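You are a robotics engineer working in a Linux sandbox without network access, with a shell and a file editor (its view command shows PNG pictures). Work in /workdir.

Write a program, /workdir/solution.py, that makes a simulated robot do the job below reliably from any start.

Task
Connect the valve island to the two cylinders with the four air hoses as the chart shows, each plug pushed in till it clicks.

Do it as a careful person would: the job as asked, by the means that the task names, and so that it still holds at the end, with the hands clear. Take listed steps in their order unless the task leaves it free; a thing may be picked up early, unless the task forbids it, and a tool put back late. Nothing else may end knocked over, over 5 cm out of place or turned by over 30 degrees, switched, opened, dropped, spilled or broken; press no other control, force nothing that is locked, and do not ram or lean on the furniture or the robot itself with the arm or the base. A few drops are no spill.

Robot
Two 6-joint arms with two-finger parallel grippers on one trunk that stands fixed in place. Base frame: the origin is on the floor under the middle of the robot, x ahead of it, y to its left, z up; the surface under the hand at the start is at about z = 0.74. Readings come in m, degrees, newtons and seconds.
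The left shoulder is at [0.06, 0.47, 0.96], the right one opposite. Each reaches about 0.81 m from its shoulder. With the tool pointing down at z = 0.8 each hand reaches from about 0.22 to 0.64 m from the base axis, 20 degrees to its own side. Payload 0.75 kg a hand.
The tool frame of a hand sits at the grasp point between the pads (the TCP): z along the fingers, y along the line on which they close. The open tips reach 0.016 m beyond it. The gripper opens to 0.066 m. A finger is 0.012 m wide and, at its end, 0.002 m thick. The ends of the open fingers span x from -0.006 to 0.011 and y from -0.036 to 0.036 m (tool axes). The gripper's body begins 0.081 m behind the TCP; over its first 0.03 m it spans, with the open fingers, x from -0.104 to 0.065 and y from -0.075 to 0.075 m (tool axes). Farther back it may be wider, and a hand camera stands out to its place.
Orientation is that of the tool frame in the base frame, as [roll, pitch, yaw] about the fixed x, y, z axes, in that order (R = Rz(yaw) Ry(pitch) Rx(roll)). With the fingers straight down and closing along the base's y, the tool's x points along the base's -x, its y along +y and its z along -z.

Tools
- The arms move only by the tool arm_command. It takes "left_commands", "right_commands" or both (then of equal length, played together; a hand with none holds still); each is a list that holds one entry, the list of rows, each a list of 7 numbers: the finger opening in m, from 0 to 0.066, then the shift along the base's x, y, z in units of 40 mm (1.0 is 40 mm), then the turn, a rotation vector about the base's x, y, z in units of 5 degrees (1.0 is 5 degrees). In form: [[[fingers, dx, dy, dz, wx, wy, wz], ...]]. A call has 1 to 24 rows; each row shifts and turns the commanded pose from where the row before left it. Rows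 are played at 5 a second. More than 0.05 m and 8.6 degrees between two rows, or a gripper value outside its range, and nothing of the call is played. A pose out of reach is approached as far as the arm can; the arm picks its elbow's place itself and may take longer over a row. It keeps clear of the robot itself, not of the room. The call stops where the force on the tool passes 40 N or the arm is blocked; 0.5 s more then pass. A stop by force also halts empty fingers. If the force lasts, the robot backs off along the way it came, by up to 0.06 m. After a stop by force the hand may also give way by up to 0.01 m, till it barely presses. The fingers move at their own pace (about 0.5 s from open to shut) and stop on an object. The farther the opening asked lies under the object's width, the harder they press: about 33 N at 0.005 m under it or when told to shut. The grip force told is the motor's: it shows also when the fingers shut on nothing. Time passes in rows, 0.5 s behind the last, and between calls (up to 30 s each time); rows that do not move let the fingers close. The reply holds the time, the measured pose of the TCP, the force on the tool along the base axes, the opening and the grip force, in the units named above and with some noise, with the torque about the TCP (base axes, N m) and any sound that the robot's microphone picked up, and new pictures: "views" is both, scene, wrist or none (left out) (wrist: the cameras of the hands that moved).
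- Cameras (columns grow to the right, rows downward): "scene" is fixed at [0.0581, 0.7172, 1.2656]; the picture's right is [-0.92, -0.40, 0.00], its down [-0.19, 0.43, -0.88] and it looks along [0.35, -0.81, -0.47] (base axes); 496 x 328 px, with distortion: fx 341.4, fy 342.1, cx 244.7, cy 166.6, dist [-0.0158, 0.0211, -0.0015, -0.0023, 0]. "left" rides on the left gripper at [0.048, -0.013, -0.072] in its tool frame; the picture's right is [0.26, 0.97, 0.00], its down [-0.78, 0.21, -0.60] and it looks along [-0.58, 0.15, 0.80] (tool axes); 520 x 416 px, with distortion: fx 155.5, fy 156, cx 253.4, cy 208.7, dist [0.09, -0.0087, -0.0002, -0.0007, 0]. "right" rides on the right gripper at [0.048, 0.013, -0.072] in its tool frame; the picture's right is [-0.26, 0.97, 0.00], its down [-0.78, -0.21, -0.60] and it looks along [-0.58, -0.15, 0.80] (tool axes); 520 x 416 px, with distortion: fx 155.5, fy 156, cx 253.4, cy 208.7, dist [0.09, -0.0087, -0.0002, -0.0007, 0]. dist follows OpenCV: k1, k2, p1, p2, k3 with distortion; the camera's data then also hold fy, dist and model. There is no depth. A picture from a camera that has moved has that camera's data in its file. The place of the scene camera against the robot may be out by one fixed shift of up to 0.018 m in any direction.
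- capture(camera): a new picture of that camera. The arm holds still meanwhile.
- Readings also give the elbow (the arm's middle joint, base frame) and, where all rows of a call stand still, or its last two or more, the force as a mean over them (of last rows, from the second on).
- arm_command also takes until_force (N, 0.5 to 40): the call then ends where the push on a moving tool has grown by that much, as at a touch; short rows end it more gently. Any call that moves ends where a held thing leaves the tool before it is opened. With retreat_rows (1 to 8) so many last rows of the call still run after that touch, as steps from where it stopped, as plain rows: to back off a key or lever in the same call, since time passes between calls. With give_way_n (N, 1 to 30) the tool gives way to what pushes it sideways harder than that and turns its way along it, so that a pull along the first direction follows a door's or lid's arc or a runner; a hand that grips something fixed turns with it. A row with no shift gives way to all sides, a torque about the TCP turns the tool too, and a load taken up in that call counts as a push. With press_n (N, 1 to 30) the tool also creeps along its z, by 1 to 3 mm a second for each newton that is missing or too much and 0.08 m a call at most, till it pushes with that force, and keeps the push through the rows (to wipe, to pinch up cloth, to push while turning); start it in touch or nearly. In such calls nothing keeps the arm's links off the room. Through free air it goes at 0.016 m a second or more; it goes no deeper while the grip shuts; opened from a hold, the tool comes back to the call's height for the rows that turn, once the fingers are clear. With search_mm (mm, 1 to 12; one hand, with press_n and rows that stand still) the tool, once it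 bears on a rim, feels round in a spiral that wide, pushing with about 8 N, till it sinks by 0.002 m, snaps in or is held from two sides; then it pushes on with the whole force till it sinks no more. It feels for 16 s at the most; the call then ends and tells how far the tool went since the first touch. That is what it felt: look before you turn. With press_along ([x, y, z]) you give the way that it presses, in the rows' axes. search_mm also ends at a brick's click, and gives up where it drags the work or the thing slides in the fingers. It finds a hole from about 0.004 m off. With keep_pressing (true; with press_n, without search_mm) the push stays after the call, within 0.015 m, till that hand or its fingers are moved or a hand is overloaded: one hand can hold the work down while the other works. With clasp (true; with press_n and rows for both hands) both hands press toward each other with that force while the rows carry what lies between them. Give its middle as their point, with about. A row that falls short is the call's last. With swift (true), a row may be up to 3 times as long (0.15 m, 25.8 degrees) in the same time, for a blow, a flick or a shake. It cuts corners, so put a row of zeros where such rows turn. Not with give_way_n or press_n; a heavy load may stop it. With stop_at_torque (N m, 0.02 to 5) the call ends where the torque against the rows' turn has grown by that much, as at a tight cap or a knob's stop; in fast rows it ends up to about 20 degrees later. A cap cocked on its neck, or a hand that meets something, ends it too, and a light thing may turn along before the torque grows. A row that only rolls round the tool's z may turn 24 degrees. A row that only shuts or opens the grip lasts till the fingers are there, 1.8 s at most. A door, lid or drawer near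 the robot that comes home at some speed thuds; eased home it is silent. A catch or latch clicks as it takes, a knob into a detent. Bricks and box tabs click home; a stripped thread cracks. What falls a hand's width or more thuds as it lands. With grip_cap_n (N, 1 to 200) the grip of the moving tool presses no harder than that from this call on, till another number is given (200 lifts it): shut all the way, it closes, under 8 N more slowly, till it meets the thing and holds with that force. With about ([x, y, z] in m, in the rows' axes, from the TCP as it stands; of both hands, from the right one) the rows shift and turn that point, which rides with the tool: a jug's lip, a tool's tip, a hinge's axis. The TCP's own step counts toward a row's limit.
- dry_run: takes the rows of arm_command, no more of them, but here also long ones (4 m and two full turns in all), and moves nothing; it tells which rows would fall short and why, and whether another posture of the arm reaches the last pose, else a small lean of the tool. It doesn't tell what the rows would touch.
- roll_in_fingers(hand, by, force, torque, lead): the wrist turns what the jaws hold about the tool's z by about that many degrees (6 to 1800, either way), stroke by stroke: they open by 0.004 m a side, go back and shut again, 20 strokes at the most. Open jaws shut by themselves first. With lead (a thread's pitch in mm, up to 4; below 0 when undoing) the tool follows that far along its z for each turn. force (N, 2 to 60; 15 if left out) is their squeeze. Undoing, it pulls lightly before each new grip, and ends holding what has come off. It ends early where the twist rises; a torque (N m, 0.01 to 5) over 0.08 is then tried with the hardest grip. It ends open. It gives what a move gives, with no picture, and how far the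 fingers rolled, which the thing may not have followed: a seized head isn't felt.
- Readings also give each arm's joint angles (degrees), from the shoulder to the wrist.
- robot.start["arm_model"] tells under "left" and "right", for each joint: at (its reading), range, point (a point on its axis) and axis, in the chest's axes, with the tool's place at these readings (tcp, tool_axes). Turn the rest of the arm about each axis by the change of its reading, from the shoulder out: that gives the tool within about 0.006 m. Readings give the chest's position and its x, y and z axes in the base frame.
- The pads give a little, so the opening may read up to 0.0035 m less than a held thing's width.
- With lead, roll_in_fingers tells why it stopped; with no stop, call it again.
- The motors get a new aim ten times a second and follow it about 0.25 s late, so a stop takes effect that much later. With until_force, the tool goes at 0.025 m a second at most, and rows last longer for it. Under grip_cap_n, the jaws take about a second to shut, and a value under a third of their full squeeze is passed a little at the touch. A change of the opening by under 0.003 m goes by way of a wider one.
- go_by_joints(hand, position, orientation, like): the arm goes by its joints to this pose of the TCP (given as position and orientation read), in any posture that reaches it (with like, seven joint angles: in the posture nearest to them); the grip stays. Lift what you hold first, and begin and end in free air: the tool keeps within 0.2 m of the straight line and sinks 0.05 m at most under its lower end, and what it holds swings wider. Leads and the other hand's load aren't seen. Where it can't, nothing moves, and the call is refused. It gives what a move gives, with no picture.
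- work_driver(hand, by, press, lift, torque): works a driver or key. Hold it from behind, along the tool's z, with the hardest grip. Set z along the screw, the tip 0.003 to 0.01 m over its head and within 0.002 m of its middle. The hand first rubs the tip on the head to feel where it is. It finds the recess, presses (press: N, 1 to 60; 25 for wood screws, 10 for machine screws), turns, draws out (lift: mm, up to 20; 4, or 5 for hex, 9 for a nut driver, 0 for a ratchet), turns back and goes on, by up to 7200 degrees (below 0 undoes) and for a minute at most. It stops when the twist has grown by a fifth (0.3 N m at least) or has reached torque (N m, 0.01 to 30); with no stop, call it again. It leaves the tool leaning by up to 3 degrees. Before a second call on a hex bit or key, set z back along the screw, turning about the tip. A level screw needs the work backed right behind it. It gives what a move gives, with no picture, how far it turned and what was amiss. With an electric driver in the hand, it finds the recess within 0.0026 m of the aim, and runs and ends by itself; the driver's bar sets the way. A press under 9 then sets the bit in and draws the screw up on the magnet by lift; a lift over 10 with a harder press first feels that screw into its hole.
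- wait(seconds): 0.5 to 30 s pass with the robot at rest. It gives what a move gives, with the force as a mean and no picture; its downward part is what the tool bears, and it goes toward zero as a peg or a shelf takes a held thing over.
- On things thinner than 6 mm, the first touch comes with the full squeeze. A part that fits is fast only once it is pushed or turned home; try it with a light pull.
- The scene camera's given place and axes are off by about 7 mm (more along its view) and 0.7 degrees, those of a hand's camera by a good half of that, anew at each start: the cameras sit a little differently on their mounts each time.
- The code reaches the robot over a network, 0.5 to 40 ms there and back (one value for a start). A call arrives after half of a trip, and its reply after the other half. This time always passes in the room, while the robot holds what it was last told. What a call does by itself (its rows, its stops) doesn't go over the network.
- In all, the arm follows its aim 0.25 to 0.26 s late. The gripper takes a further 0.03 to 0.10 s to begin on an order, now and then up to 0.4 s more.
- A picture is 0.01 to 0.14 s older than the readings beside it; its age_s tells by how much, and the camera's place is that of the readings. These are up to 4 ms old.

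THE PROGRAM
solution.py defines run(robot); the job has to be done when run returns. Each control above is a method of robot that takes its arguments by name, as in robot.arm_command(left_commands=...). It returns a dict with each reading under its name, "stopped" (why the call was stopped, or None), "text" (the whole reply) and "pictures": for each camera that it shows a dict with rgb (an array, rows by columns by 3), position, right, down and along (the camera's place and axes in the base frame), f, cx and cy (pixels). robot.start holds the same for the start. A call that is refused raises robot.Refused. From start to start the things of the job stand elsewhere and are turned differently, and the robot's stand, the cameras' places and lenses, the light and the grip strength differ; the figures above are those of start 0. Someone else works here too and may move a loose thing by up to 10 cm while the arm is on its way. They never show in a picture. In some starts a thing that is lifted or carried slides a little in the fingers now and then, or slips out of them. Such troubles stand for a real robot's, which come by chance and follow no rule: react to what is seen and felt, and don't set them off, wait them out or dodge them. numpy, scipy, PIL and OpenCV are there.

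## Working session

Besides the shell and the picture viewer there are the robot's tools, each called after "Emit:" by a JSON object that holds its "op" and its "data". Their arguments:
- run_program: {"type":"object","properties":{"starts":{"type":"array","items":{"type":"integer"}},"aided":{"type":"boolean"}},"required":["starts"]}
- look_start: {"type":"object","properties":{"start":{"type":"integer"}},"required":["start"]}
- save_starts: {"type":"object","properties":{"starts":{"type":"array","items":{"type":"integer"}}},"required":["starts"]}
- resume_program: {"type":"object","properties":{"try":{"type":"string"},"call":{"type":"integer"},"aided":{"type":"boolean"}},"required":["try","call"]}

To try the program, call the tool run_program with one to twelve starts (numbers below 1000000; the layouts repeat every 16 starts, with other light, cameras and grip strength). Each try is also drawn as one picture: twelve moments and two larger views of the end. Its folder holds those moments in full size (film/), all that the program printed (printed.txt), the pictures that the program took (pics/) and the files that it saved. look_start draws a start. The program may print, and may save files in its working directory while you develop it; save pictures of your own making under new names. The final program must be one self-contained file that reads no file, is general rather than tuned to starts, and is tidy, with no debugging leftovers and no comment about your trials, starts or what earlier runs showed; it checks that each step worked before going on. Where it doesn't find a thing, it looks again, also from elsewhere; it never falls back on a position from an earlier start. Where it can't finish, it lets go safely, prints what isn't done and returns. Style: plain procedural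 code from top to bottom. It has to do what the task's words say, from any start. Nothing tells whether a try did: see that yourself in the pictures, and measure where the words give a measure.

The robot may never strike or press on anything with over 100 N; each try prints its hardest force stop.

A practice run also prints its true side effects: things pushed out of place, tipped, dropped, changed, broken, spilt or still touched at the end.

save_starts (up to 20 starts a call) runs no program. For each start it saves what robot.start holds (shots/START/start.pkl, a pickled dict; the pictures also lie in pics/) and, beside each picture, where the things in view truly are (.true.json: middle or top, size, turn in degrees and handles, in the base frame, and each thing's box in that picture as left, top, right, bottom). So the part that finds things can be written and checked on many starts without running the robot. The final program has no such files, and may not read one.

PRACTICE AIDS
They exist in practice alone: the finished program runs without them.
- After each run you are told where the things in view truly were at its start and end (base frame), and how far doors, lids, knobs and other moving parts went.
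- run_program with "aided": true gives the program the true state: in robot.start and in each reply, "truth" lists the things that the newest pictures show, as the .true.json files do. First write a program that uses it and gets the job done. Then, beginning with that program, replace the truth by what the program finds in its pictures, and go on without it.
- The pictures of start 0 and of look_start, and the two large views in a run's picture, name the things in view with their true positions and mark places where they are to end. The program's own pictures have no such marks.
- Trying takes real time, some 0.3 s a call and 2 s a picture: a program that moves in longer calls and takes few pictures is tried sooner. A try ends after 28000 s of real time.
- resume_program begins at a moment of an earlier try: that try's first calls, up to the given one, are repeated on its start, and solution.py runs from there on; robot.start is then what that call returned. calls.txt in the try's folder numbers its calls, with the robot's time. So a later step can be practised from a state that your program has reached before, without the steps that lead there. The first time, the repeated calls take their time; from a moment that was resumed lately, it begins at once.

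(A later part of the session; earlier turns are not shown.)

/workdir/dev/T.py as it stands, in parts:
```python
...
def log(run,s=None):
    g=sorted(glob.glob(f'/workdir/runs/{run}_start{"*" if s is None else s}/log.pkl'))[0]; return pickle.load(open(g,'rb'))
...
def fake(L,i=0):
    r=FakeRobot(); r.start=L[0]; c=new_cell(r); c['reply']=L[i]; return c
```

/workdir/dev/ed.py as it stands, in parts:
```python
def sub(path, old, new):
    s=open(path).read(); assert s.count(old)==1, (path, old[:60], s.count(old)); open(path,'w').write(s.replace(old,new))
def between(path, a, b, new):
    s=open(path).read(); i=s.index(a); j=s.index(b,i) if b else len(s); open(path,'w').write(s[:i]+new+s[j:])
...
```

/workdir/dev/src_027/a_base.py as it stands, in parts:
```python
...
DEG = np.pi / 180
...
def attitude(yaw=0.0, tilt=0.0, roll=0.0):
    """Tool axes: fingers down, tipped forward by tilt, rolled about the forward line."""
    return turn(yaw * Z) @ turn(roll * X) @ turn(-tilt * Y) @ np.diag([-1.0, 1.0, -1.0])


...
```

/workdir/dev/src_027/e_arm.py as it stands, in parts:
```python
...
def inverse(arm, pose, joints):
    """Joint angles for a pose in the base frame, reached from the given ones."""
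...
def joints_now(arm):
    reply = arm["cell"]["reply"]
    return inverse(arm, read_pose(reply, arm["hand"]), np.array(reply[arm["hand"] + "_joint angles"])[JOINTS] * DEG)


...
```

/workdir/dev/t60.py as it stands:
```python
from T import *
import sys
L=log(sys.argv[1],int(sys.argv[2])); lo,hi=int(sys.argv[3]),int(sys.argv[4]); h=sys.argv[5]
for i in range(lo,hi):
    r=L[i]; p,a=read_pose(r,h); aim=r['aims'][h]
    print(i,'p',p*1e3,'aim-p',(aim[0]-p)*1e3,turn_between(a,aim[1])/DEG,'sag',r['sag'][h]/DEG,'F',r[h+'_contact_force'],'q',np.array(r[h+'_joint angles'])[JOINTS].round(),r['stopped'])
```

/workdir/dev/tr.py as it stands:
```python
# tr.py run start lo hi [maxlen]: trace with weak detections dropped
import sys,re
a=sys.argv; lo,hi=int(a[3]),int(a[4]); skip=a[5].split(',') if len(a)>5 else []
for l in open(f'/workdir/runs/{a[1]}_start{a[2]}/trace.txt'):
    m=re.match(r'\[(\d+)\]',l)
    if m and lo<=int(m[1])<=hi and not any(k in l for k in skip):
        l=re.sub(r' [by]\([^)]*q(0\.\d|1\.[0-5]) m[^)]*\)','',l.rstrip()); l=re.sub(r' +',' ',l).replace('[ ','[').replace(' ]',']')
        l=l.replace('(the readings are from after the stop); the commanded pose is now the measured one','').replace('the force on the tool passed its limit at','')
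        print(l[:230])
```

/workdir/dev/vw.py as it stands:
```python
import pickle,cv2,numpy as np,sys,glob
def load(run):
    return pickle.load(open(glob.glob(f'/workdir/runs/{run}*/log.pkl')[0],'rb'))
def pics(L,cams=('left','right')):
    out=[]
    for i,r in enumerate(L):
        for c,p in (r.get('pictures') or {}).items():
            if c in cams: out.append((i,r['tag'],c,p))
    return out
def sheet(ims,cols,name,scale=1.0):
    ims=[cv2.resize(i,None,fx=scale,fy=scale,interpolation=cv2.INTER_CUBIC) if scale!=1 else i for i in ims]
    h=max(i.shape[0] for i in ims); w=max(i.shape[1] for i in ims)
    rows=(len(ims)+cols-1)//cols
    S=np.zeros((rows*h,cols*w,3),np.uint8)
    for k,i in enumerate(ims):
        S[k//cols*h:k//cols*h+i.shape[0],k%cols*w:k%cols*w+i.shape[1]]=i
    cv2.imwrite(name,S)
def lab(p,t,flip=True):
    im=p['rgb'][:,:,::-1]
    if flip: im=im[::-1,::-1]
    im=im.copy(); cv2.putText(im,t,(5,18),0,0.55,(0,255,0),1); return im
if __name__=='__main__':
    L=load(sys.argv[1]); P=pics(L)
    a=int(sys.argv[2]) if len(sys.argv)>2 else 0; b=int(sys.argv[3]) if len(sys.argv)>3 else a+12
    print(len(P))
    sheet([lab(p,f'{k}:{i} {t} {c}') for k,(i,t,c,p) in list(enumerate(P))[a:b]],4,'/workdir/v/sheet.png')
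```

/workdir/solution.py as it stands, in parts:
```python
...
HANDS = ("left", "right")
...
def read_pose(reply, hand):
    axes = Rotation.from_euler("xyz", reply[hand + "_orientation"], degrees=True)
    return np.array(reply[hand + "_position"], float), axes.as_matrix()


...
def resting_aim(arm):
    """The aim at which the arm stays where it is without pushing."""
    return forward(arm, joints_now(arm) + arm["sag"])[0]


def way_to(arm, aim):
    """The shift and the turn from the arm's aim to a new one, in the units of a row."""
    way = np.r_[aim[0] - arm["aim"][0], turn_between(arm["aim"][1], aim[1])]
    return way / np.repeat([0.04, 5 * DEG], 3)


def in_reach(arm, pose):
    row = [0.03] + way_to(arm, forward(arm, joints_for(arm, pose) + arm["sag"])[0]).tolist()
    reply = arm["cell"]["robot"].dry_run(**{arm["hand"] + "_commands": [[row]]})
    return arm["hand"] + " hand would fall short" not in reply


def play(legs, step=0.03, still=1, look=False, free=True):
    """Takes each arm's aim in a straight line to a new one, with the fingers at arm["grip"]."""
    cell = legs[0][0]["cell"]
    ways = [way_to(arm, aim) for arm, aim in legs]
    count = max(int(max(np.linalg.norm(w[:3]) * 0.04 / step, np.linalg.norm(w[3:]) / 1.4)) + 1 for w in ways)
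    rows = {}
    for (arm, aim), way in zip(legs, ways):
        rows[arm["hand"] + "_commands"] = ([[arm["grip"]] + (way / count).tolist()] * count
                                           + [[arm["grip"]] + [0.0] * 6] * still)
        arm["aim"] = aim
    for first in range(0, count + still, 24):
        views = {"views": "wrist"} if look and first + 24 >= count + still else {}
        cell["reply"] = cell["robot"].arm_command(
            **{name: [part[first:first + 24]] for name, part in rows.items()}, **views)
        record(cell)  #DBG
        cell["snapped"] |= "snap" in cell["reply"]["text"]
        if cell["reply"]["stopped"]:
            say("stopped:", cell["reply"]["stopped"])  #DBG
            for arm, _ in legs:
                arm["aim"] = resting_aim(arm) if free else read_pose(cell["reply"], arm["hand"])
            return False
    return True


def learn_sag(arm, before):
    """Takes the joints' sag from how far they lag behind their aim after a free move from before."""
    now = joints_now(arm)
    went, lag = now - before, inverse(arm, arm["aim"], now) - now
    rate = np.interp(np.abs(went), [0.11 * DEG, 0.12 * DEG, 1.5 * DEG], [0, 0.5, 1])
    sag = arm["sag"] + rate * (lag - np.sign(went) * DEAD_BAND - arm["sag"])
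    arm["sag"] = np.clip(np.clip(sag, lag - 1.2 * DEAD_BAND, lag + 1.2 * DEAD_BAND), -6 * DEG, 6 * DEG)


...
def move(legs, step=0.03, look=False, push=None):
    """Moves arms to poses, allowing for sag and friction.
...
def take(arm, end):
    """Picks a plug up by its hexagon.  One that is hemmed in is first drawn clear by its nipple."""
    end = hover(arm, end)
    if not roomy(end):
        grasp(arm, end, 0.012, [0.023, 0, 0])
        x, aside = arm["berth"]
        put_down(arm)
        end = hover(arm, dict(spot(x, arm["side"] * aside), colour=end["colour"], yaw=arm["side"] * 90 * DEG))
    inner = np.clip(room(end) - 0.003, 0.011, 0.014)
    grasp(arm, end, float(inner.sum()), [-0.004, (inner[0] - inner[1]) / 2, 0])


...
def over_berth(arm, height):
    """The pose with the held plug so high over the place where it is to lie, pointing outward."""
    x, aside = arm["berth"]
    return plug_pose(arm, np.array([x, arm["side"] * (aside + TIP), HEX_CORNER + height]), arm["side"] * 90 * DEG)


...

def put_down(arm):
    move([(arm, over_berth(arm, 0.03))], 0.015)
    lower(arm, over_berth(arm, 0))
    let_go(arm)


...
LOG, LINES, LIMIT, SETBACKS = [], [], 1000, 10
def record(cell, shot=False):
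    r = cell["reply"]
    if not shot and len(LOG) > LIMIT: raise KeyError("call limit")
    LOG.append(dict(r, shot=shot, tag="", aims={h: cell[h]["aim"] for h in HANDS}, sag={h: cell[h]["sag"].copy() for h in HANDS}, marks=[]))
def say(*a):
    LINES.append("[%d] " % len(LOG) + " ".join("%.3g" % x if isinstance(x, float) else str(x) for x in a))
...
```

```bash
cd /workdir; python dev/tr.py 028 56 25 48 zzz | cut -c1-200; cd dev; python t60.py 028 56 35 46 left; python - <<'E'
import pickle
L=pickle.load(open('/workdir/runs/028_start56/log.pkl','rb'))
print([l for l in L[39]['text'].split('\n') if 'reach' in l])
m=L[0]['arm_model']['left']; print(m['range'])
E
```

```text
[29] rig [3.5 -0.5 2.2] [0.6 -0.1 -0.1] edge 0.997 ring 0.984 all 228
[30] left sees y(-229 167 7.3 y96 q2.5 m0.9)
[30] left take yellow [-229.3 167.8 7.3] 96.7 lean -12 room [30. 30.] berth -0.1 0.168
[31] left sees y(-230 173 1.2 y96 q2.8 m0.8)
[33] lower [1.6 -0.8 13.1] F[3 -2 3]
[34] lower [0.4 -0.1 9.] F[1 -3 2]
[35] lower [0.1 0.3 5.9] F[2 -2 3]
[36] lower [-0.2 0.7 2.9] F[1 -2 2]
[37] lower [-0.5 1.3 0.5] F[-1 3 6]
[38] lower [-0.5 1.3 0.4] F[-2 4 11]
[39] lower [-0.4 1.3 0.4] F[-2 4 12]
[40] down [-0.4 1.9 3.4] F[4 -6 -4] seen z 1.2 dip 2
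[41] grasped [0.5 -0. 13.] off [-0.8 1.7 4.8] 0.0154
[44] left held [-0.1 0.3 18.1] tilt 16.9 yaw 1.1 roll 36 boot 0.86 metal 0.71 tip 1.38 w 14.7 reach 18.7
[44] FAILED the plug sat badly in the fingers
35 p [237.4 205.2 762.7] aim-p [-0.21 -0.67 -5.32] [-1.02  0.62  0.5 ] sag [-0.57 -0.16 -0.13  1.08 -1.15 -1.02] F [1.8, -1.8, 3.3] q [ 56.  30. 113.   0.  55. 145.] None
36 p [237.1 205.6 759.7] aim-p [ 0.03 -1.29 -5.32] [-0.92  0.61  0.5 ] sag [-0.57 -0.16 -0.13  1.08 -1.15 -1.02] F [1.2, -2.2, 2.5] q [ 56.  30. 113.   0.  55. 145.] None
37 p [236.8 206.2 757.3] aim-p [ 0.47 -2.38 -5.92] [-1.13  0.52  0.38] sag [-0.57 -0.16 -0.13  1.08 -1.15 -1.02] F [-0.7, 2.6, 6.3] q [ 56.  30. 113.   0.  55. 145.] None
38 p [236.8 206.2 757.2] aim-p [ 0.82 -3.3  -8.82] [-1.22  0.62  0.3 ] sag [-0.57 -0.16 -0.13  1.08 -1.15 -1.02] F [-2.4, 3.7, 10.6] q [ 56.  30. 113.   0.  55. 145.] None
39 p [236.9 206.2 757.2] aim-p [  1.07  -4.21 -11.82] [-1.22  0.62  0.2 ] sag [-0.57 -0.16 -0.13  1.08 -1.15 -1.02] F [-2.4, 4.5, 11.5] q [ 56.  30. 113.   0.  55. 145.] None
40 p [236.8 206.8 760.2] aim-p [ 3.38 -5.01 -3.  ] [-1.63  0.04  0.51] sag [-0.57 -0.16 -0.13  1.08 -1.15 -1.02] F [4.5, -5.6, -4.3] q [ 56.  30. 114.   0.  55. 145.] None
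41 p [236.4 206.6 761.6] aim-p [ 3.78 -4.81 -4.4 ] [-1.83  0.14  0.53] sag [-0.57 -0.16 -0.13  1.08 -1.15 -1.02] F [1.3, -0.9, -0.4] q [ 56.  30. 114.   0.  55. 146.] None
42 p [242.4 206.1 791.3] aim-p [ 7.01 -7.52  0.37] [-2.36 -0.3   0.46] sag [-0.57 -0.16 -0.13  1.08 -1.15 -1.02] F [-0.6, 1.6, -5.3] q [ 55.  25. 113.   0.  59. 145.] None
43 p [243.1 205.7 818.5] aim-p [ 5.92 -6.67  0.35] [-2.31 -0.18  0.48] sag [-0.76  0.75 -0.47  1.13 -1.41 -1.21] F [-0.9, 1.3, -4.8] q [ 55.  22. 112.   0.  64. 145.] None
44 p [375.9  69.2 810.1] aim-p [ 5.12 -4.53 -2.47] [ 0.07  0.14 -0.05] sag [-0.76  0.7  -0.37  1.13 -1.43 -1.21] F [-6.9, 8.5, 0.4] q [51. 43. 72.  3. 68. 44.] None
45 p [376.   68.8 816.5] aim-p [ 6.6  -7.15 12.21] [-1.27 -1.2   0.01] sag [-0.08  0.97 -2.4  -0.03  1.11 -0.1 ] F [0.6, -0.8, -4.9] q [51. 43. 71.  3. 69. 44.] None
["left hand out of reach, approached as far as the arm can: row 1 (row 1: the arm would meet the robot's body; short by 0.003 m and 0.0 degrees)"]
[[-175.0, 175.0], [-104.0, 70.0], [0.0, 0.0], [2.0, 178.0], [-175.0, 175.0], [-105.0, 126.0], [-175.0, 175.0]]
```

```bash
cd /workdir/dev; cat > t61.py <<'E'
from T import *
L=log('028',46); c=fake(L,400); arm=c['left']
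q0=joints_now(arm)
for tilt in (15,22,30):
  print('tilt',tilt)
  for x in (0.32,0.36,0.40,0.43,0.46):
    row=[]
    for y in (0.05,0.08,0.10,0.12,0.14,0.16,0.2):
        q=inverse(arm,(np.array([x,y,0.755]),attitude(90*DEG,tilt*DEG)),q0)
        row.append('%3d/%3d'%(q[1]/DEG,q[2]/DEG))
    print(x,' '.join(row))
E
python t61.py; cd ..; python - <<'E'
import json,glob
for s in range(16):
    for f in glob.glob(f'shots/{s}/pics/*scene.true.json')[:1]:
        d=json.load(open(f)); d=d if isinstance(d,list) else d.get('things',d)
        print(s,[ (t['name'],[round(x,3) for x in t.get('centre',t.get('top',[]))]) for t in d if 'valve' in t['name']][:1])
E
```

```text
tilt 15
0.32  53/ 65  48/ 75  45/ 81  42/ 86  40/ 91  38/ 96  34/105
0.36  57/ 56  52/ 67  49/ 73  46/ 79  43/ 84  41/ 89  37/ 98
0.4  63/ 43  57/ 57  53/ 64  50/ 70  48/ 76  45/ 81  41/ 90
0.43  71/ 27  62/ 47  58/ 55  54/ 62  51/ 68  49/ 73  44/ 83
0.46  75/ 19  69/ 31  63/ 43  59/ 52  56/ 59  53/ 65  48/ 75
tilt 22
0.32  58/ 56  52/ 68  49/ 74  46/ 80  44/ 85  41/ 91  37/100
0.36  63/ 45  57/ 59  53/ 66  50/ 72  47/ 78  45/ 83  40/ 93
0.4  73/ 26  62/ 47  58/ 56  55/ 63  52/ 69  49/ 75  44/ 84
0.43  74/ 23  69/ 33  63/ 45  59/ 54  56/ 61  53/ 67  48/ 77
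0.46  76/ 19  73/ 25  71/ 29  65/ 42  60/ 51  57/ 58  51/ 69
tilt 30
0.32  65/ 43  58/ 58  55/ 66  51/ 72  48/ 78  46/ 84  41/ 94
0.36  74/ 25  63/ 47  59/ 56  55/ 64  52/ 71  49/ 76  45/ 87
0.4  74/ 25  72/ 30  65/ 44  61/ 53  57/ 61  54/ 67  48/ 78
0.43  77/ 19  84/  5  73/ 28  66/ 42  61/ 51  58/ 59  52/ 71
0.46  77/ 19  77/ 20  74/ 25  76/ 22  68/ 39  63/ 48  56/ 62
0 []
1 []
2 []
3 []
4 []
5 []
6 []
7 []
8 []
9 []
10 []
11 []
12 []
13 []
14 []
15 []
```

```bash
cd /workdir; cp -r src dev/src_028b; python - <<'E'
exec(open('/workdir/dev/ed.py').read())
between(E,'def play(legs','def learn_sag','''def play(legs, step=0.03, still=1, look=False, free=True):
    """Takes each arm's aim in a straight line to a new one, with the fingers at arm["grip"]."""
    cell, rows, told = legs[0][0]["cell"], {}, ""
    ways = [way_to(arm, aim) for arm, aim in legs]
    count = max(int(max(np.linalg.norm(w[:3]) * 0.04 / step, np.linalg.norm(w[3:]) / 1.4)) + 1 for w in ways)
    for (arm, _), way in zip(legs, ways):
        rows[arm["hand"] + "_commands"] = ([[arm["grip"]] + (way / count).tolist()] * count
                                           + [[arm["grip"]] + [0.0] * 6] * still)
    for first in range(0, count + still, 24):
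        views = {"views": "wrist"} if look and first + 24 >= count + still else {}
        cell["reply"] = cell["robot"].arm_command(
            **{name: [part[first:first + 24]] for name, part in rows.items()}, **views)
        record(cell)  #DBG
        told += cell["reply"]["text"]
        if cell["reply"]["stopped"]:
            say("stopped:", cell["reply"]["stopped"])  #DBG
            break
    cell["snapped"] |= "snap" in told
    for arm, aim in legs:
        if cell["reply"]["stopped"]:
            arm["aim"] = resting_aim(arm) if free else read_pose(cell["reply"], arm["hand"])
        elif arm["hand"] + " hand out of reach" not in told:
            arm["aim"] = aim
        elif count > 1:
            arm["aim"] = resting_aim(arm)
    LOG[-1]["aims"] = {h: cell[h]["aim"] for h in HANDS}  #DBG
    if "out of reach" in told: say("SHORT", count)  #DBG
    return not cell["reply"]["stopped"]


''')
sub(F,'''def put_down(arm):
    move(''','''def put_down(arm):
    while arm["berth"][1] < 0.25 and not in_reach(arm, over_berth(arm, -0.015)):
        arm["berth"] = np.add(arm["berth"], [0, 0.02])
    move(''')
sub(F,'''        x, aside = arm["berth"]
        put_down(arm)
''','''        put_down(arm)
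        x, aside = arm["berth"]
''')
E
dev/build.sh; python -c "import ast;ast.parse(open('solution.py').read())"; cat dev/build.sh; cat dev/ed.py; sed -n '/^def play/,/^def learn_sag/p' solution.py
```

```text
1361 solution.py
#!/bin/bash
# build.sh [final]
cd /workdir
if [ "$1" = final ]; then cat src/[a-z]_*.py | grep -v '#DBG$' > solution.py; else cat src/[a-z]_*.py dev/dbg.py > solution.py; fi
python -m py_compile solution.py && wc -l solution.py
def sub(path, old, new):
    s=open(path).read(); assert s.count(old)==1, (path, old[:60], s.count(old)); open(path,'w').write(s.replace(old,new))
def between(path, a, b, new):
    s=open(path).read(); i=s.index(a); j=s.index(b,i) if b else len(s); open(path,'w').write(s[:i]+new+s[j:])
A,B,C,D,E,F=['/workdir/src/'+n+'.py' for n in 'a_base b_pic c_see d_plug e_arm f_job'.split()]
def play(legs, step=0.03, still=1, look=False, free=True):
    """Takes each arm's aim in a straight line to a new one, with the fingers at arm["grip"]."""
    cell, rows, told = legs[0][0]["cell"], {}, ""
    ways = [way_to(arm, aim) for arm, aim in legs]
    count = max(int(max(np.linalg.norm(w[:3]) * 0.04 / step, np.linalg.norm(w[3:]) / 1.4)) + 1 for w in ways)
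    for (arm, _), way in zip(legs, ways):
        rows[arm["hand"] + "_commands"] = ([[arm["grip"]] + (way / count).tolist()] * count
                                           + [[arm["grip"]] + [0.0] * 6] * still)
    for first in range(0, count + still, 24):
        views = {"views": "wrist"} if look and first + 24 >= count + still else {}
        cell["reply"] = cell["robot"].arm_command(
            **{name: [part[first:first + 24]] for name, part in rows.items()}, **views)
        record(cell)  #DBG
        told += cell["reply"]["text"]
        if cell["reply"]["stopped"]:
            say("stopped:", cell["reply"]["stopped"])  #DBG
            break
    cell["snapped"] |= "snap" in told
    for arm, aim in legs:
        if cell["reply"]["stopped"]:
            arm["aim"] = resting_aim(arm) if free else read_pose(cell["reply"], arm["hand"])
        elif arm["hand"] + " hand out of reach" not in told:
            arm["aim"] = aim
        elif count > 1:
            arm["aim"] = resting_aim(arm)
    LOG[-1]["aims"] = {h: cell[h]["aim"] for h in HANDS}  #DBG
    if "out of reach" in told: say("SHORT", count)  #DBG
    return not cell["reply"]["stopped"]


def learn_sag(arm, before):
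```

Emit:
{"op": "run_program", "data": {"starts": [46,42,62,58,63,64,72,76,77,78], "aided": true}}

```text
start 46: the program ran to its end; ended at 887 s after 601 calls; force stops 0; side effects: none; picture: runs/029_start46/film.png
truly, at the start (base frame, m): blue hose middle [0.397, -0.151, 0.747]; hose plug middle [0.434, 0.137, 0.748], turned -3.0 degrees; hose plug middle [0.373, -0.44, 0.748], turned 177.0 degrees; yellow hose middle [0.372, -0.03, 0.744]; hose plug middle [0.419, 0.256, 0.748], turned -5.0 degrees; hose plug middle [0.342, -0.317, 0.748], turned -178.0 degrees; blue hose middle [0.382, -0.167, 0.745]; hose plug middle [0.371, 0.121, 0.748], turned -6.0 degrees; hose plug middle [0.411, -0.456, 0.748], turned -179.0 degrees; yellow hose middle [0.27, -0.12, 0.744]; hose plug middle [0.263, 0.17, 0.748], turned 2.0 degrees; hose plug middle [0.278, -0.41, 0.748], turned -178.0 degrees; air line chart middle [0.72, -0.071, 0.898], turned -94.0 degrees
truly, at the end (base frame, m): blue hose middle [0.317, -0.17, 0.76]; hose plug middle [0.455, -0.034, 0.788], turned -89.0 degrees; hose plug middle [0.455, -0.28, 0.788], turned -89.0 degrees; yellow hose middle [0.342, 0.024, 0.764]; hose plug middle [0.455, 0.229, 0.788], turned -89.0 degrees; hose plug middle [0.455, -0.166, 0.788], turned -91.0 degrees; blue hose middle [0.321, 0.015, 0.763]; hose plug middle [0.455, 0.08, 0.788], turned -91.0 degrees; hose plug middle [0.455, -0.126, 0.788], turned -90.0 degrees; yellow hose middle [0.33, -0.251, 0.769]; hose plug middle [0.455, -0.074, 0.788], turned -90.0 degrees; hose plug middle [0.455, -0.43, 0.788], turned -92.0 degrees
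Setback: the plug slipped out of the fingers
Setback: a plug was no longer where it had been seen
All eight plugs have clicked in.
calls 545 real 1550 s

start 42: the program ran to its end; ended at 859 s after 608 calls; force stops 0; side effects: none; picture: runs/029_start42/film.png
truly, at the start (base frame, m): blue hose middle [0.447, -0.05, 0.744]; hose plug middle [0.444, 0.24, 0.748], turned 0.0 degrees; hose plug middle [0.449, -0.34, 0.748], turned -180.0 degrees; yellow hose middle [0.482, 0.174, 0.744]; hose plug middle [0.479, 0.464, 0.748], turned 1.0 degrees; hose plug middle [0.486, -0.116, 0.748], turned -179.0 degrees; blue hose middle [0.35, 0.02, 0.745]; hose plug middle [0.262, 0.289, 0.748], turned 33.0 degrees; hose plug middle [0.371, -0.267, 0.748], turned -178.0 degrees; yellow hose middle [0.337, 0.092, 0.744]; hose plug middle [0.367, 0.381, 0.748], turned -6.0 degrees; hose plug middle [0.311, -0.197, 0.748], turned 175.0 degrees
truly, at the end (base frame, m): blue hose middle [0.364, -0.004, 0.761]; yellow hose middle [0.397, 0.19, 0.761]; hose plug middle [0.504, 0.38, 0.788], turned -89.0 degrees; blue hose middle [0.362, 0.126, 0.763]; hose plug middle [0.505, 0.23, 0.788], turned -91.0 degrees; yellow hose middle [0.381, -0.103, 0.767]; hose plug middle [0.505, -0.28, 0.788], turned -90.0 degrees
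Setback: the plug sat badly in the fingers
Setback: the port 2B was not made out
All eight plugs have clicked in.
calls 551 real 1450 s

start 62: the program ran to its end; ended at 700 s after 501 calls; force stops 0; side effects: none; picture: runs/029_start62/film.png
truly, at the start (base frame, m): blue hose middle [0.397, -0.151, 0.747]; hose plug middle [0.434, 0.137, 0.748], turned -3.0 degrees; hose plug middle [0.373, -0.44, 0.748], turned 177.0 degrees; yellow hose middle [0.372, -0.03, 0.744]; hose plug middle [0.419, 0.256, 0.748], turned -5.0 degrees; hose plug middle [0.342, -0.317, 0.748], turned -178.0 degrees; blue hose middle [0.382, -0.167, 0.745]; hose plug middle [0.371, 0.121, 0.748], turned -6.0 degrees; hose plug middle [0.411, -0.456, 0.748], turned -179.0 degrees; yellow hose middle [0.27, -0.12, 0.744]; hose plug middle [0.263, 0.17, 0.748], turned 2.0 degrees; hose plug middle [0.278, -0.41, 0.748], turned -178.0 degrees; air line chart middle [0.72, -0.071, 0.898], turned -94.0 degrees
truly, at the end (base frame, m): blue hose middle [0.318, -0.172, 0.761]; hose plug middle [0.455, -0.034, 0.788], turned -90.0 degrees; hose plug middle [0.455, -0.28, 0.788], turned -89.0 degrees; yellow hose middle [0.343, 0.022, 0.764]; hose plug middle [0.455, 0.229, 0.788], turned -88.0 degrees; blue hose middle [0.322, 0.014, 0.762]; hose plug middle [0.455, 0.08, 0.788], turned -91.0 degrees; yellow hose middle [0.33, -0.253, 0.769]; hose plug middle [0.455, -0.074, 0.788], turned -90.0 degrees; hose plug middle [0.455, -0.43, 0.788], turned -89.0 degrees
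All eight plugs have clicked in.
calls 453 real 1250 s

start 58: the program ran to its end; ended at 515 s after 286 calls; force stops 0; side effects: none; picture: runs/029_start58/film.png
truly, at the start (base frame, m): blue hose middle [0.447, -0.05, 0.744]; hose plug middle [0.444, 0.24, 0.748], turned 0.0 degrees; hose plug middle [0.449, -0.34, 0.748], turned -180.0 degrees; yellow hose middle [0.482, 0.174, 0.744]; hose plug middle [0.479, 0.464, 0.748], turned 1.0 degrees; hose plug middle [0.486, -0.116, 0.748], turned -179.0 degrees; blue hose middle [0.35, 0.02, 0.745]; hose plug middle [0.263, 0.288, 0.748], turned 33.0 degrees; hose plug middle [0.371, -0.267, 0.748], turned -178.0 degrees; yellow hose middle [0.337, 0.092, 0.744]; hose plug middle [0.367, 0.381, 0.748], turned -6.0 degrees; hose plug middle [0.311, -0.197, 0.748], turned 175.0 degrees
truly, at the end (base frame, m): blue hose middle [0.447, -0.05, 0.744]; hose plug middle [0.444, 0.24, 0.748], turned 0.0 degrees; hose plug middle [0.449, -0.34, 0.748], turned -180.0 degrees; yellow hose middle [0.482, 0.174, 0.744]; hose plug middle [0.479, 0.464, 0.748], turned 1.0 degrees; hose plug middle [0.486, -0.116, 0.748], turned -179.0 degrees; blue hose middle [0.307, 0.012, 0.745]; hose plug middle [0.262, 0.298, 0.748], turned 5.0 degrees; hose plug middle [0.371, -0.271, 0.748], turned -169.0 degrees; yellow hose middle [0.351, -0.057, 0.744]; hose plug middle [0.38, 0.231, 0.748], turned -3.0 degrees; hose plug middle [0.325, -0.345, 0.748], turned 178.0 degrees
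Setback: the plug sat badly in the fingers
Setback: the port 1B was not found
Setback: the port 1B was not found
Setback: the port 1B was not found
Setback: the port 1B was not found
Setback: the port 1B was not made out
Setback: the plug slipped out of the fingers
Setback: the port 1B was not found
Setback: the port 1B was not found
Setback: the port 1B was not found
Not connected: GATE IN, GATE OUT, 1A, 1B, 2A, 2B, PUSHER OUT, PUSHER IN
calls 262 real 822 s

start 63: the program ran to its end; ended at 809 s after 590 calls; force stops 0; side effects: none; picture: runs/029_start63/film.png
truly, at the start (base frame, m): blue hose middle [0.4, -0.089, 0.744]; hose plug middle [0.399, 0.201, 0.748], turned 0.0 degrees; hose plug middle [0.402, -0.379, 0.748], turned -180.0 degrees; yellow hose middle [0.368, 0.074, 0.744]; hose plug middle [0.399, 0.363, 0.748], turned -6.0 degrees; hose plug middle [0.337, -0.214, 0.748], turned 174.0 degrees; blue hose middle [0.281, -0.083, 0.744]; hose plug middle [0.282, 0.207, 0.748], turned 0.0 degrees; hose plug middle [0.282, -0.373, 0.748], turned -179.0 degrees; yellow hose middle [0.284, 0.105, 0.746]; hose plug middle [0.238, 0.383, 0.748], turned -1.0 degrees; hose plug middle [0.434, -0.127, 0.748], turned -132.0 degrees; air line chart middle [0.749, -0.097, 0.898], turned -88.0 degrees
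truly, at the end (base frame, m): blue hose middle [0.317, -0.072, 0.76]; hose plug middle [0.455, 0.066, 0.788], turned -90.0 degrees; hose plug middle [0.455, -0.18, 0.788], turned -89.0 degrees; yellow hose middle [0.336, -0.136, 0.77]; hose plug middle [0.455, 0.026, 0.788], turned -90.0 degrees; hose plug middle [0.455, -0.33, 0.788], turned -90.0 degrees; blue hose middle [0.312, 0.076, 0.763]; hose plug middle [0.455, 0.18, 0.788], turned -90.0 degrees; hose plug middle [0.455, -0.026, 0.788], turned -90.0 degrees; yellow hose middle [0.345, 0.129, 0.77]; hose plug middle [0.455, 0.33, 0.788], turned -90.0 degrees; hose plug middle [0.455, -0.066, 0.788], turned -89.0 degrees
Setback: the plug sat badly in the fingers
All eight plugs have clicked in.
calls 511 real 1503 s

start 64: the program ran to its end; ended at 772 s after 592 calls; force stops 0; side effects: none; picture: runs/029_start64/film.png
truly, at the start (base frame, m): blue hose middle [0.417, -0.058, 0.744]; hose plug middle [0.418, 0.232, 0.748], turned 0.0 degrees; hose plug middle [0.417, -0.348, 0.748], turned 180.0 degrees; yellow hose middle [0.346, 0.045, 0.748]; hose plug middle [0.324, 0.318, 0.748], turned 20.0 degrees; hose plug middle [0.222, -0.194, 0.748], turned 133.0 degrees; blue hose middle [0.355, -0.09, 0.746]; hose plug middle [0.286, 0.19, 0.748], turned 21.0 degrees; hose plug middle [0.37, -0.377, 0.748], turned 171.0 degrees; yellow hose middle [0.301, -0.003, 0.744]; hose plug middle [0.384, 0.274, 0.748], turned -14.0 degrees; hose plug middle [0.26, -0.285, 0.748], turned -177.0 degrees; air line chart middle [0.726, 0.056, 0.898], turned -97.0 degrees
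truly, at the end (base frame, m): blue hose middle [0.315, -0.055, 0.76]; hose plug middle [0.455, 0.066, 0.788], turned -90.0 degrees; hose plug middle [0.455, -0.18, 0.788], turned -90.0 degrees; yellow hose middle [0.344, 0.131, 0.771]; hose plug middle [0.455, 0.33, 0.788], turned -90.0 degrees; hose plug middle [0.455, -0.066, 0.788], turned -91.0 degrees; blue hose middle [0.312, 0.078, 0.764]; hose plug middle [0.455, 0.18, 0.788], turned -91.0 degrees; hose plug middle [0.455, -0.026, 0.788], turned -90.0 degrees; yellow hose middle [0.331, -0.152, 0.767]; hose plug middle [0.455, 0.026, 0.788], turned -90.0 degrees; hose plug middle [0.455, -0.33, 0.788], turned -90.0 degrees
Setback: the plug sat badly in the fingers
All eight plugs have clicked in.
calls 485 real 1438 s

start 72: the program ran to its end; ended at 1077 s after 771 calls; force stops 1, the hardest at 40 N; side effects: none; picture: runs/029_start72/film.png
truly, at the start (base frame, m): blue hose middle [0.412, 0.061, 0.746]; hose plug middle [0.377, 0.348, 0.748], turned 10.0 degrees; hose plug middle [0.424, -0.228, 0.748], turned 179.0 degrees; yellow hose middle [0.382, 0.084, 0.745]; hose plug middle [0.412, 0.372, 0.748], turned 0.0 degrees; hose plug middle [0.309, -0.196, 0.748], turned 163.0 degrees; blue hose middle [0.348, 0.124, 0.746]; hose plug middle [0.317, 0.412, 0.748], turned 6.0 degrees; hose plug middle [0.384, -0.164, 0.748], turned -171.0 degrees; yellow hose middle [0.248, 0.021, 0.744]; hose plug middle [0.231, 0.311, 0.748], turned 3.0 degrees; hose plug middle [0.265, -0.268, 0.748], turned -177.0 degrees; air line chart middle [0.749, -0.047, 0.898], turned -96.0 degrees
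truly, at the end (base frame, m): blue hose middle [0.344, 0.043, 0.761]; hose plug middle [0.455, 0.116, 0.788], turned -91.0 degrees; hose plug middle [0.455, -0.13, 0.788], turned -90.0 degrees; yellow hose middle [0.344, 0.172, 0.764]; hose plug middle [0.455, 0.38, 0.788], turned -138.0 degrees; hose plug middle [0.455, -0.016, 0.788], turned -89.0 degrees; blue hose middle [0.311, 0.129, 0.762]; hose plug middle [0.455, 0.23, 0.788], turned -154.0 degrees; hose plug middle [0.455, 0.024, 0.788], turned -88.0 degrees; yellow hose middle [0.333, -0.103, 0.764]; hose plug middle [0.455, 0.076, 0.788], turned -90.0 degrees; hose plug middle [0.455, -0.28, 0.788], turned -90.0 degrees
Setback: the plug sat badly in the fingers
Setback: the plug sat badly in the fingers
Setback: the plug sat badly in the fingers
Setback: the plug sat badly in the fingers
Setback: the plug sat badly in the fingers
All eight plugs have clicked in.
calls 682 real 2134 s

start 76: the program ran to its end; ended at 790 s after 569 calls; force stops 0; side effects: none; picture: runs/029_start76/film.png
truly, at the start (base frame, m): blue hose middle [0.416, 0.0, 0.744]; hose plug middle [0.399, 0.29, 0.748], turned 3.0 degrees; hose plug middle [0.434, -0.289, 0.748], turned -177.0 degrees; yellow hose middle [0.341, -0.084, 0.745]; hose plug middle [0.28, 0.199, 0.748], turned 13.0 degrees; hose plug middle [0.399, -0.366, 0.748], turned -164.0 degrees; blue hose middle [0.348, 0.01, 0.745]; hose plug middle [0.305, 0.296, 0.748], turned 19.0 degrees; hose plug middle [0.372, -0.277, 0.755], turned 176.0 degrees; yellow hose middle [0.248, 0.02, 0.744]; hose plug middle [0.234, 0.31, 0.748], turned 3.0 degrees; hose plug middle [0.263, -0.27, 0.748], turned -177.0 degrees; air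 line chart middle [0.732, -0.046, 0.898], turned -100.0 degrees
truly, at the end (base frame, m): blue hose middle [0.316, -0.055, 0.76]; hose plug middle [0.455, 0.066, 0.788], turned -90.0 degrees; hose plug middle [0.455, -0.18, 0.788], turned -90.0 degrees; yellow hose middle [0.348, 0.127, 0.765]; hose plug middle [0.455, 0.33, 0.788], turned -89.0 degrees; hose plug middle [0.455, -0.066, 0.788], turned -89.0 degrees; blue hose middle [0.354, 0.144, 0.767]; hose plug middle [0.455, 0.18, 0.788], turned -91.0 degrees; hose plug middle [0.455, -0.026, 0.788], turned -93.0 degrees; yellow hose middle [0.33, -0.151, 0.768]; hose plug middle [0.455, 0.026, 0.788], turned -90.0 degrees; hose plug middle [0.455, -0.33, 0.788], turned -89.0 degrees
Setback: the fingers missed the plug
Setback: the plug sat badly in the fingers
All eight plugs have clicked in.
calls 491 real 1414 s

start 77: the program ran to its end; ended at 685 s after 481 calls; force stops 1, the hardest at 40 N; side effects: none; picture: runs/029_start77/film.png
truly, at the start (base frame, m): blue hose middle [0.459, -0.063, 0.745]; hose plug middle [0.403, 0.219, 0.748], turned 24.0 degrees; hose plug middle [0.474, -0.352, 0.748], turned -177.0 degrees; yellow hose middle [0.439, 0.039, 0.744]; hose plug middle [0.459, 0.329, 0.748], turned -2.0 degrees; hose plug middle [0.427, -0.251, 0.748], turned 178.0 degrees; blue hose middle [0.38, -0.095, 0.744]; hose plug middle [0.329, 0.191, 0.748], turned 10.0 degrees; hose plug middle [0.43, -0.38, 0.748], turned -170.0 degrees; yellow hose middle [0.307, -0.015, 0.744]; hose plug middle [0.303, 0.275, 0.748], turned 1.0 degrees; hose plug middle [0.311, -0.305, 0.748], turned -179.0 degrees
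truly, at the end (base frame, m): blue hose middle [0.366, -0.112, 0.761]; hose plug middle [0.505, 0.016, 0.788], turned -90.0 degrees; hose plug middle [0.505, -0.231, 0.788], turned -88.0 degrees; yellow hose middle [0.393, 0.078, 0.768]; hose plug middle [0.505, 0.28, 0.788], turned -90.0 degrees; blue hose middle [0.362, 0.029, 0.763]; hose plug middle [0.505, 0.13, 0.788], turned -90.0 degrees; yellow hose middle [0.38, -0.202, 0.77]; hose plug middle [0.505, -0.024, 0.788], turned -90.0 degrees; hose plug middle [0.505, -0.38, 0.788], turned -90.0 degrees
All eight plugs have clicked in.
calls 437 real 1191 s

start 78: the program ran to its end; ended at 690 s after 498 calls; force stops 1, the hardest at 44 N; side effects: none; picture: runs/029_start78/film.png
truly, at the start (base frame, m): blue hose middle [0.397, -0.151, 0.747]; hose plug middle [0.434, 0.137, 0.748], turned -3.0 degrees; hose plug middle [0.373, -0.44, 0.748], turned 177.0 degrees; yellow hose middle [0.372, -0.03, 0.744]; hose plug middle [0.419, 0.256, 0.748], turned -5.0 degrees; hose plug middle [0.342, -0.317, 0.748], turned -178.0 degrees; blue hose middle [0.382, -0.167, 0.745]; hose plug middle [0.371, 0.121, 0.748], turned -6.0 degrees; hose plug middle [0.411, -0.456, 0.748], turned -179.0 degrees; yellow hose middle [0.27, -0.12, 0.744]; hose plug middle [0.263, 0.17, 0.748], turned 2.0 degrees; hose plug middle [0.278, -0.41, 0.748], turned -178.0 degrees; air line chart middle [0.72, -0.071, 0.898], turned -94.0 degrees
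truly, at the end (base frame, m): blue hose middle [0.318, -0.174, 0.761]; hose plug middle [0.455, -0.28, 0.788], turned -89.0 degrees; yellow hose middle [0.343, 0.023, 0.764]; hose plug middle [0.455, 0.229, 0.788], turned -88.0 degrees; hose plug middle [0.455, -0.166, 0.788], turned -91.0 degrees; blue hose middle [0.322, 0.014, 0.761]; hose plug middle [0.455, 0.08, 0.788], turned -90.0 degrees; hose plug middle [0.455, -0.126, 0.788], turned -90.0 degrees; yellow hose middle [0.331, -0.252, 0.769]; hose plug middle [0.455, -0.074, 0.788], turned -90.0 degrees; hose plug middle [0.455, -0.43, 0.788], turned -90.0 degrees
All eight plugs have clicked in.
calls 445 real 1227 s
```

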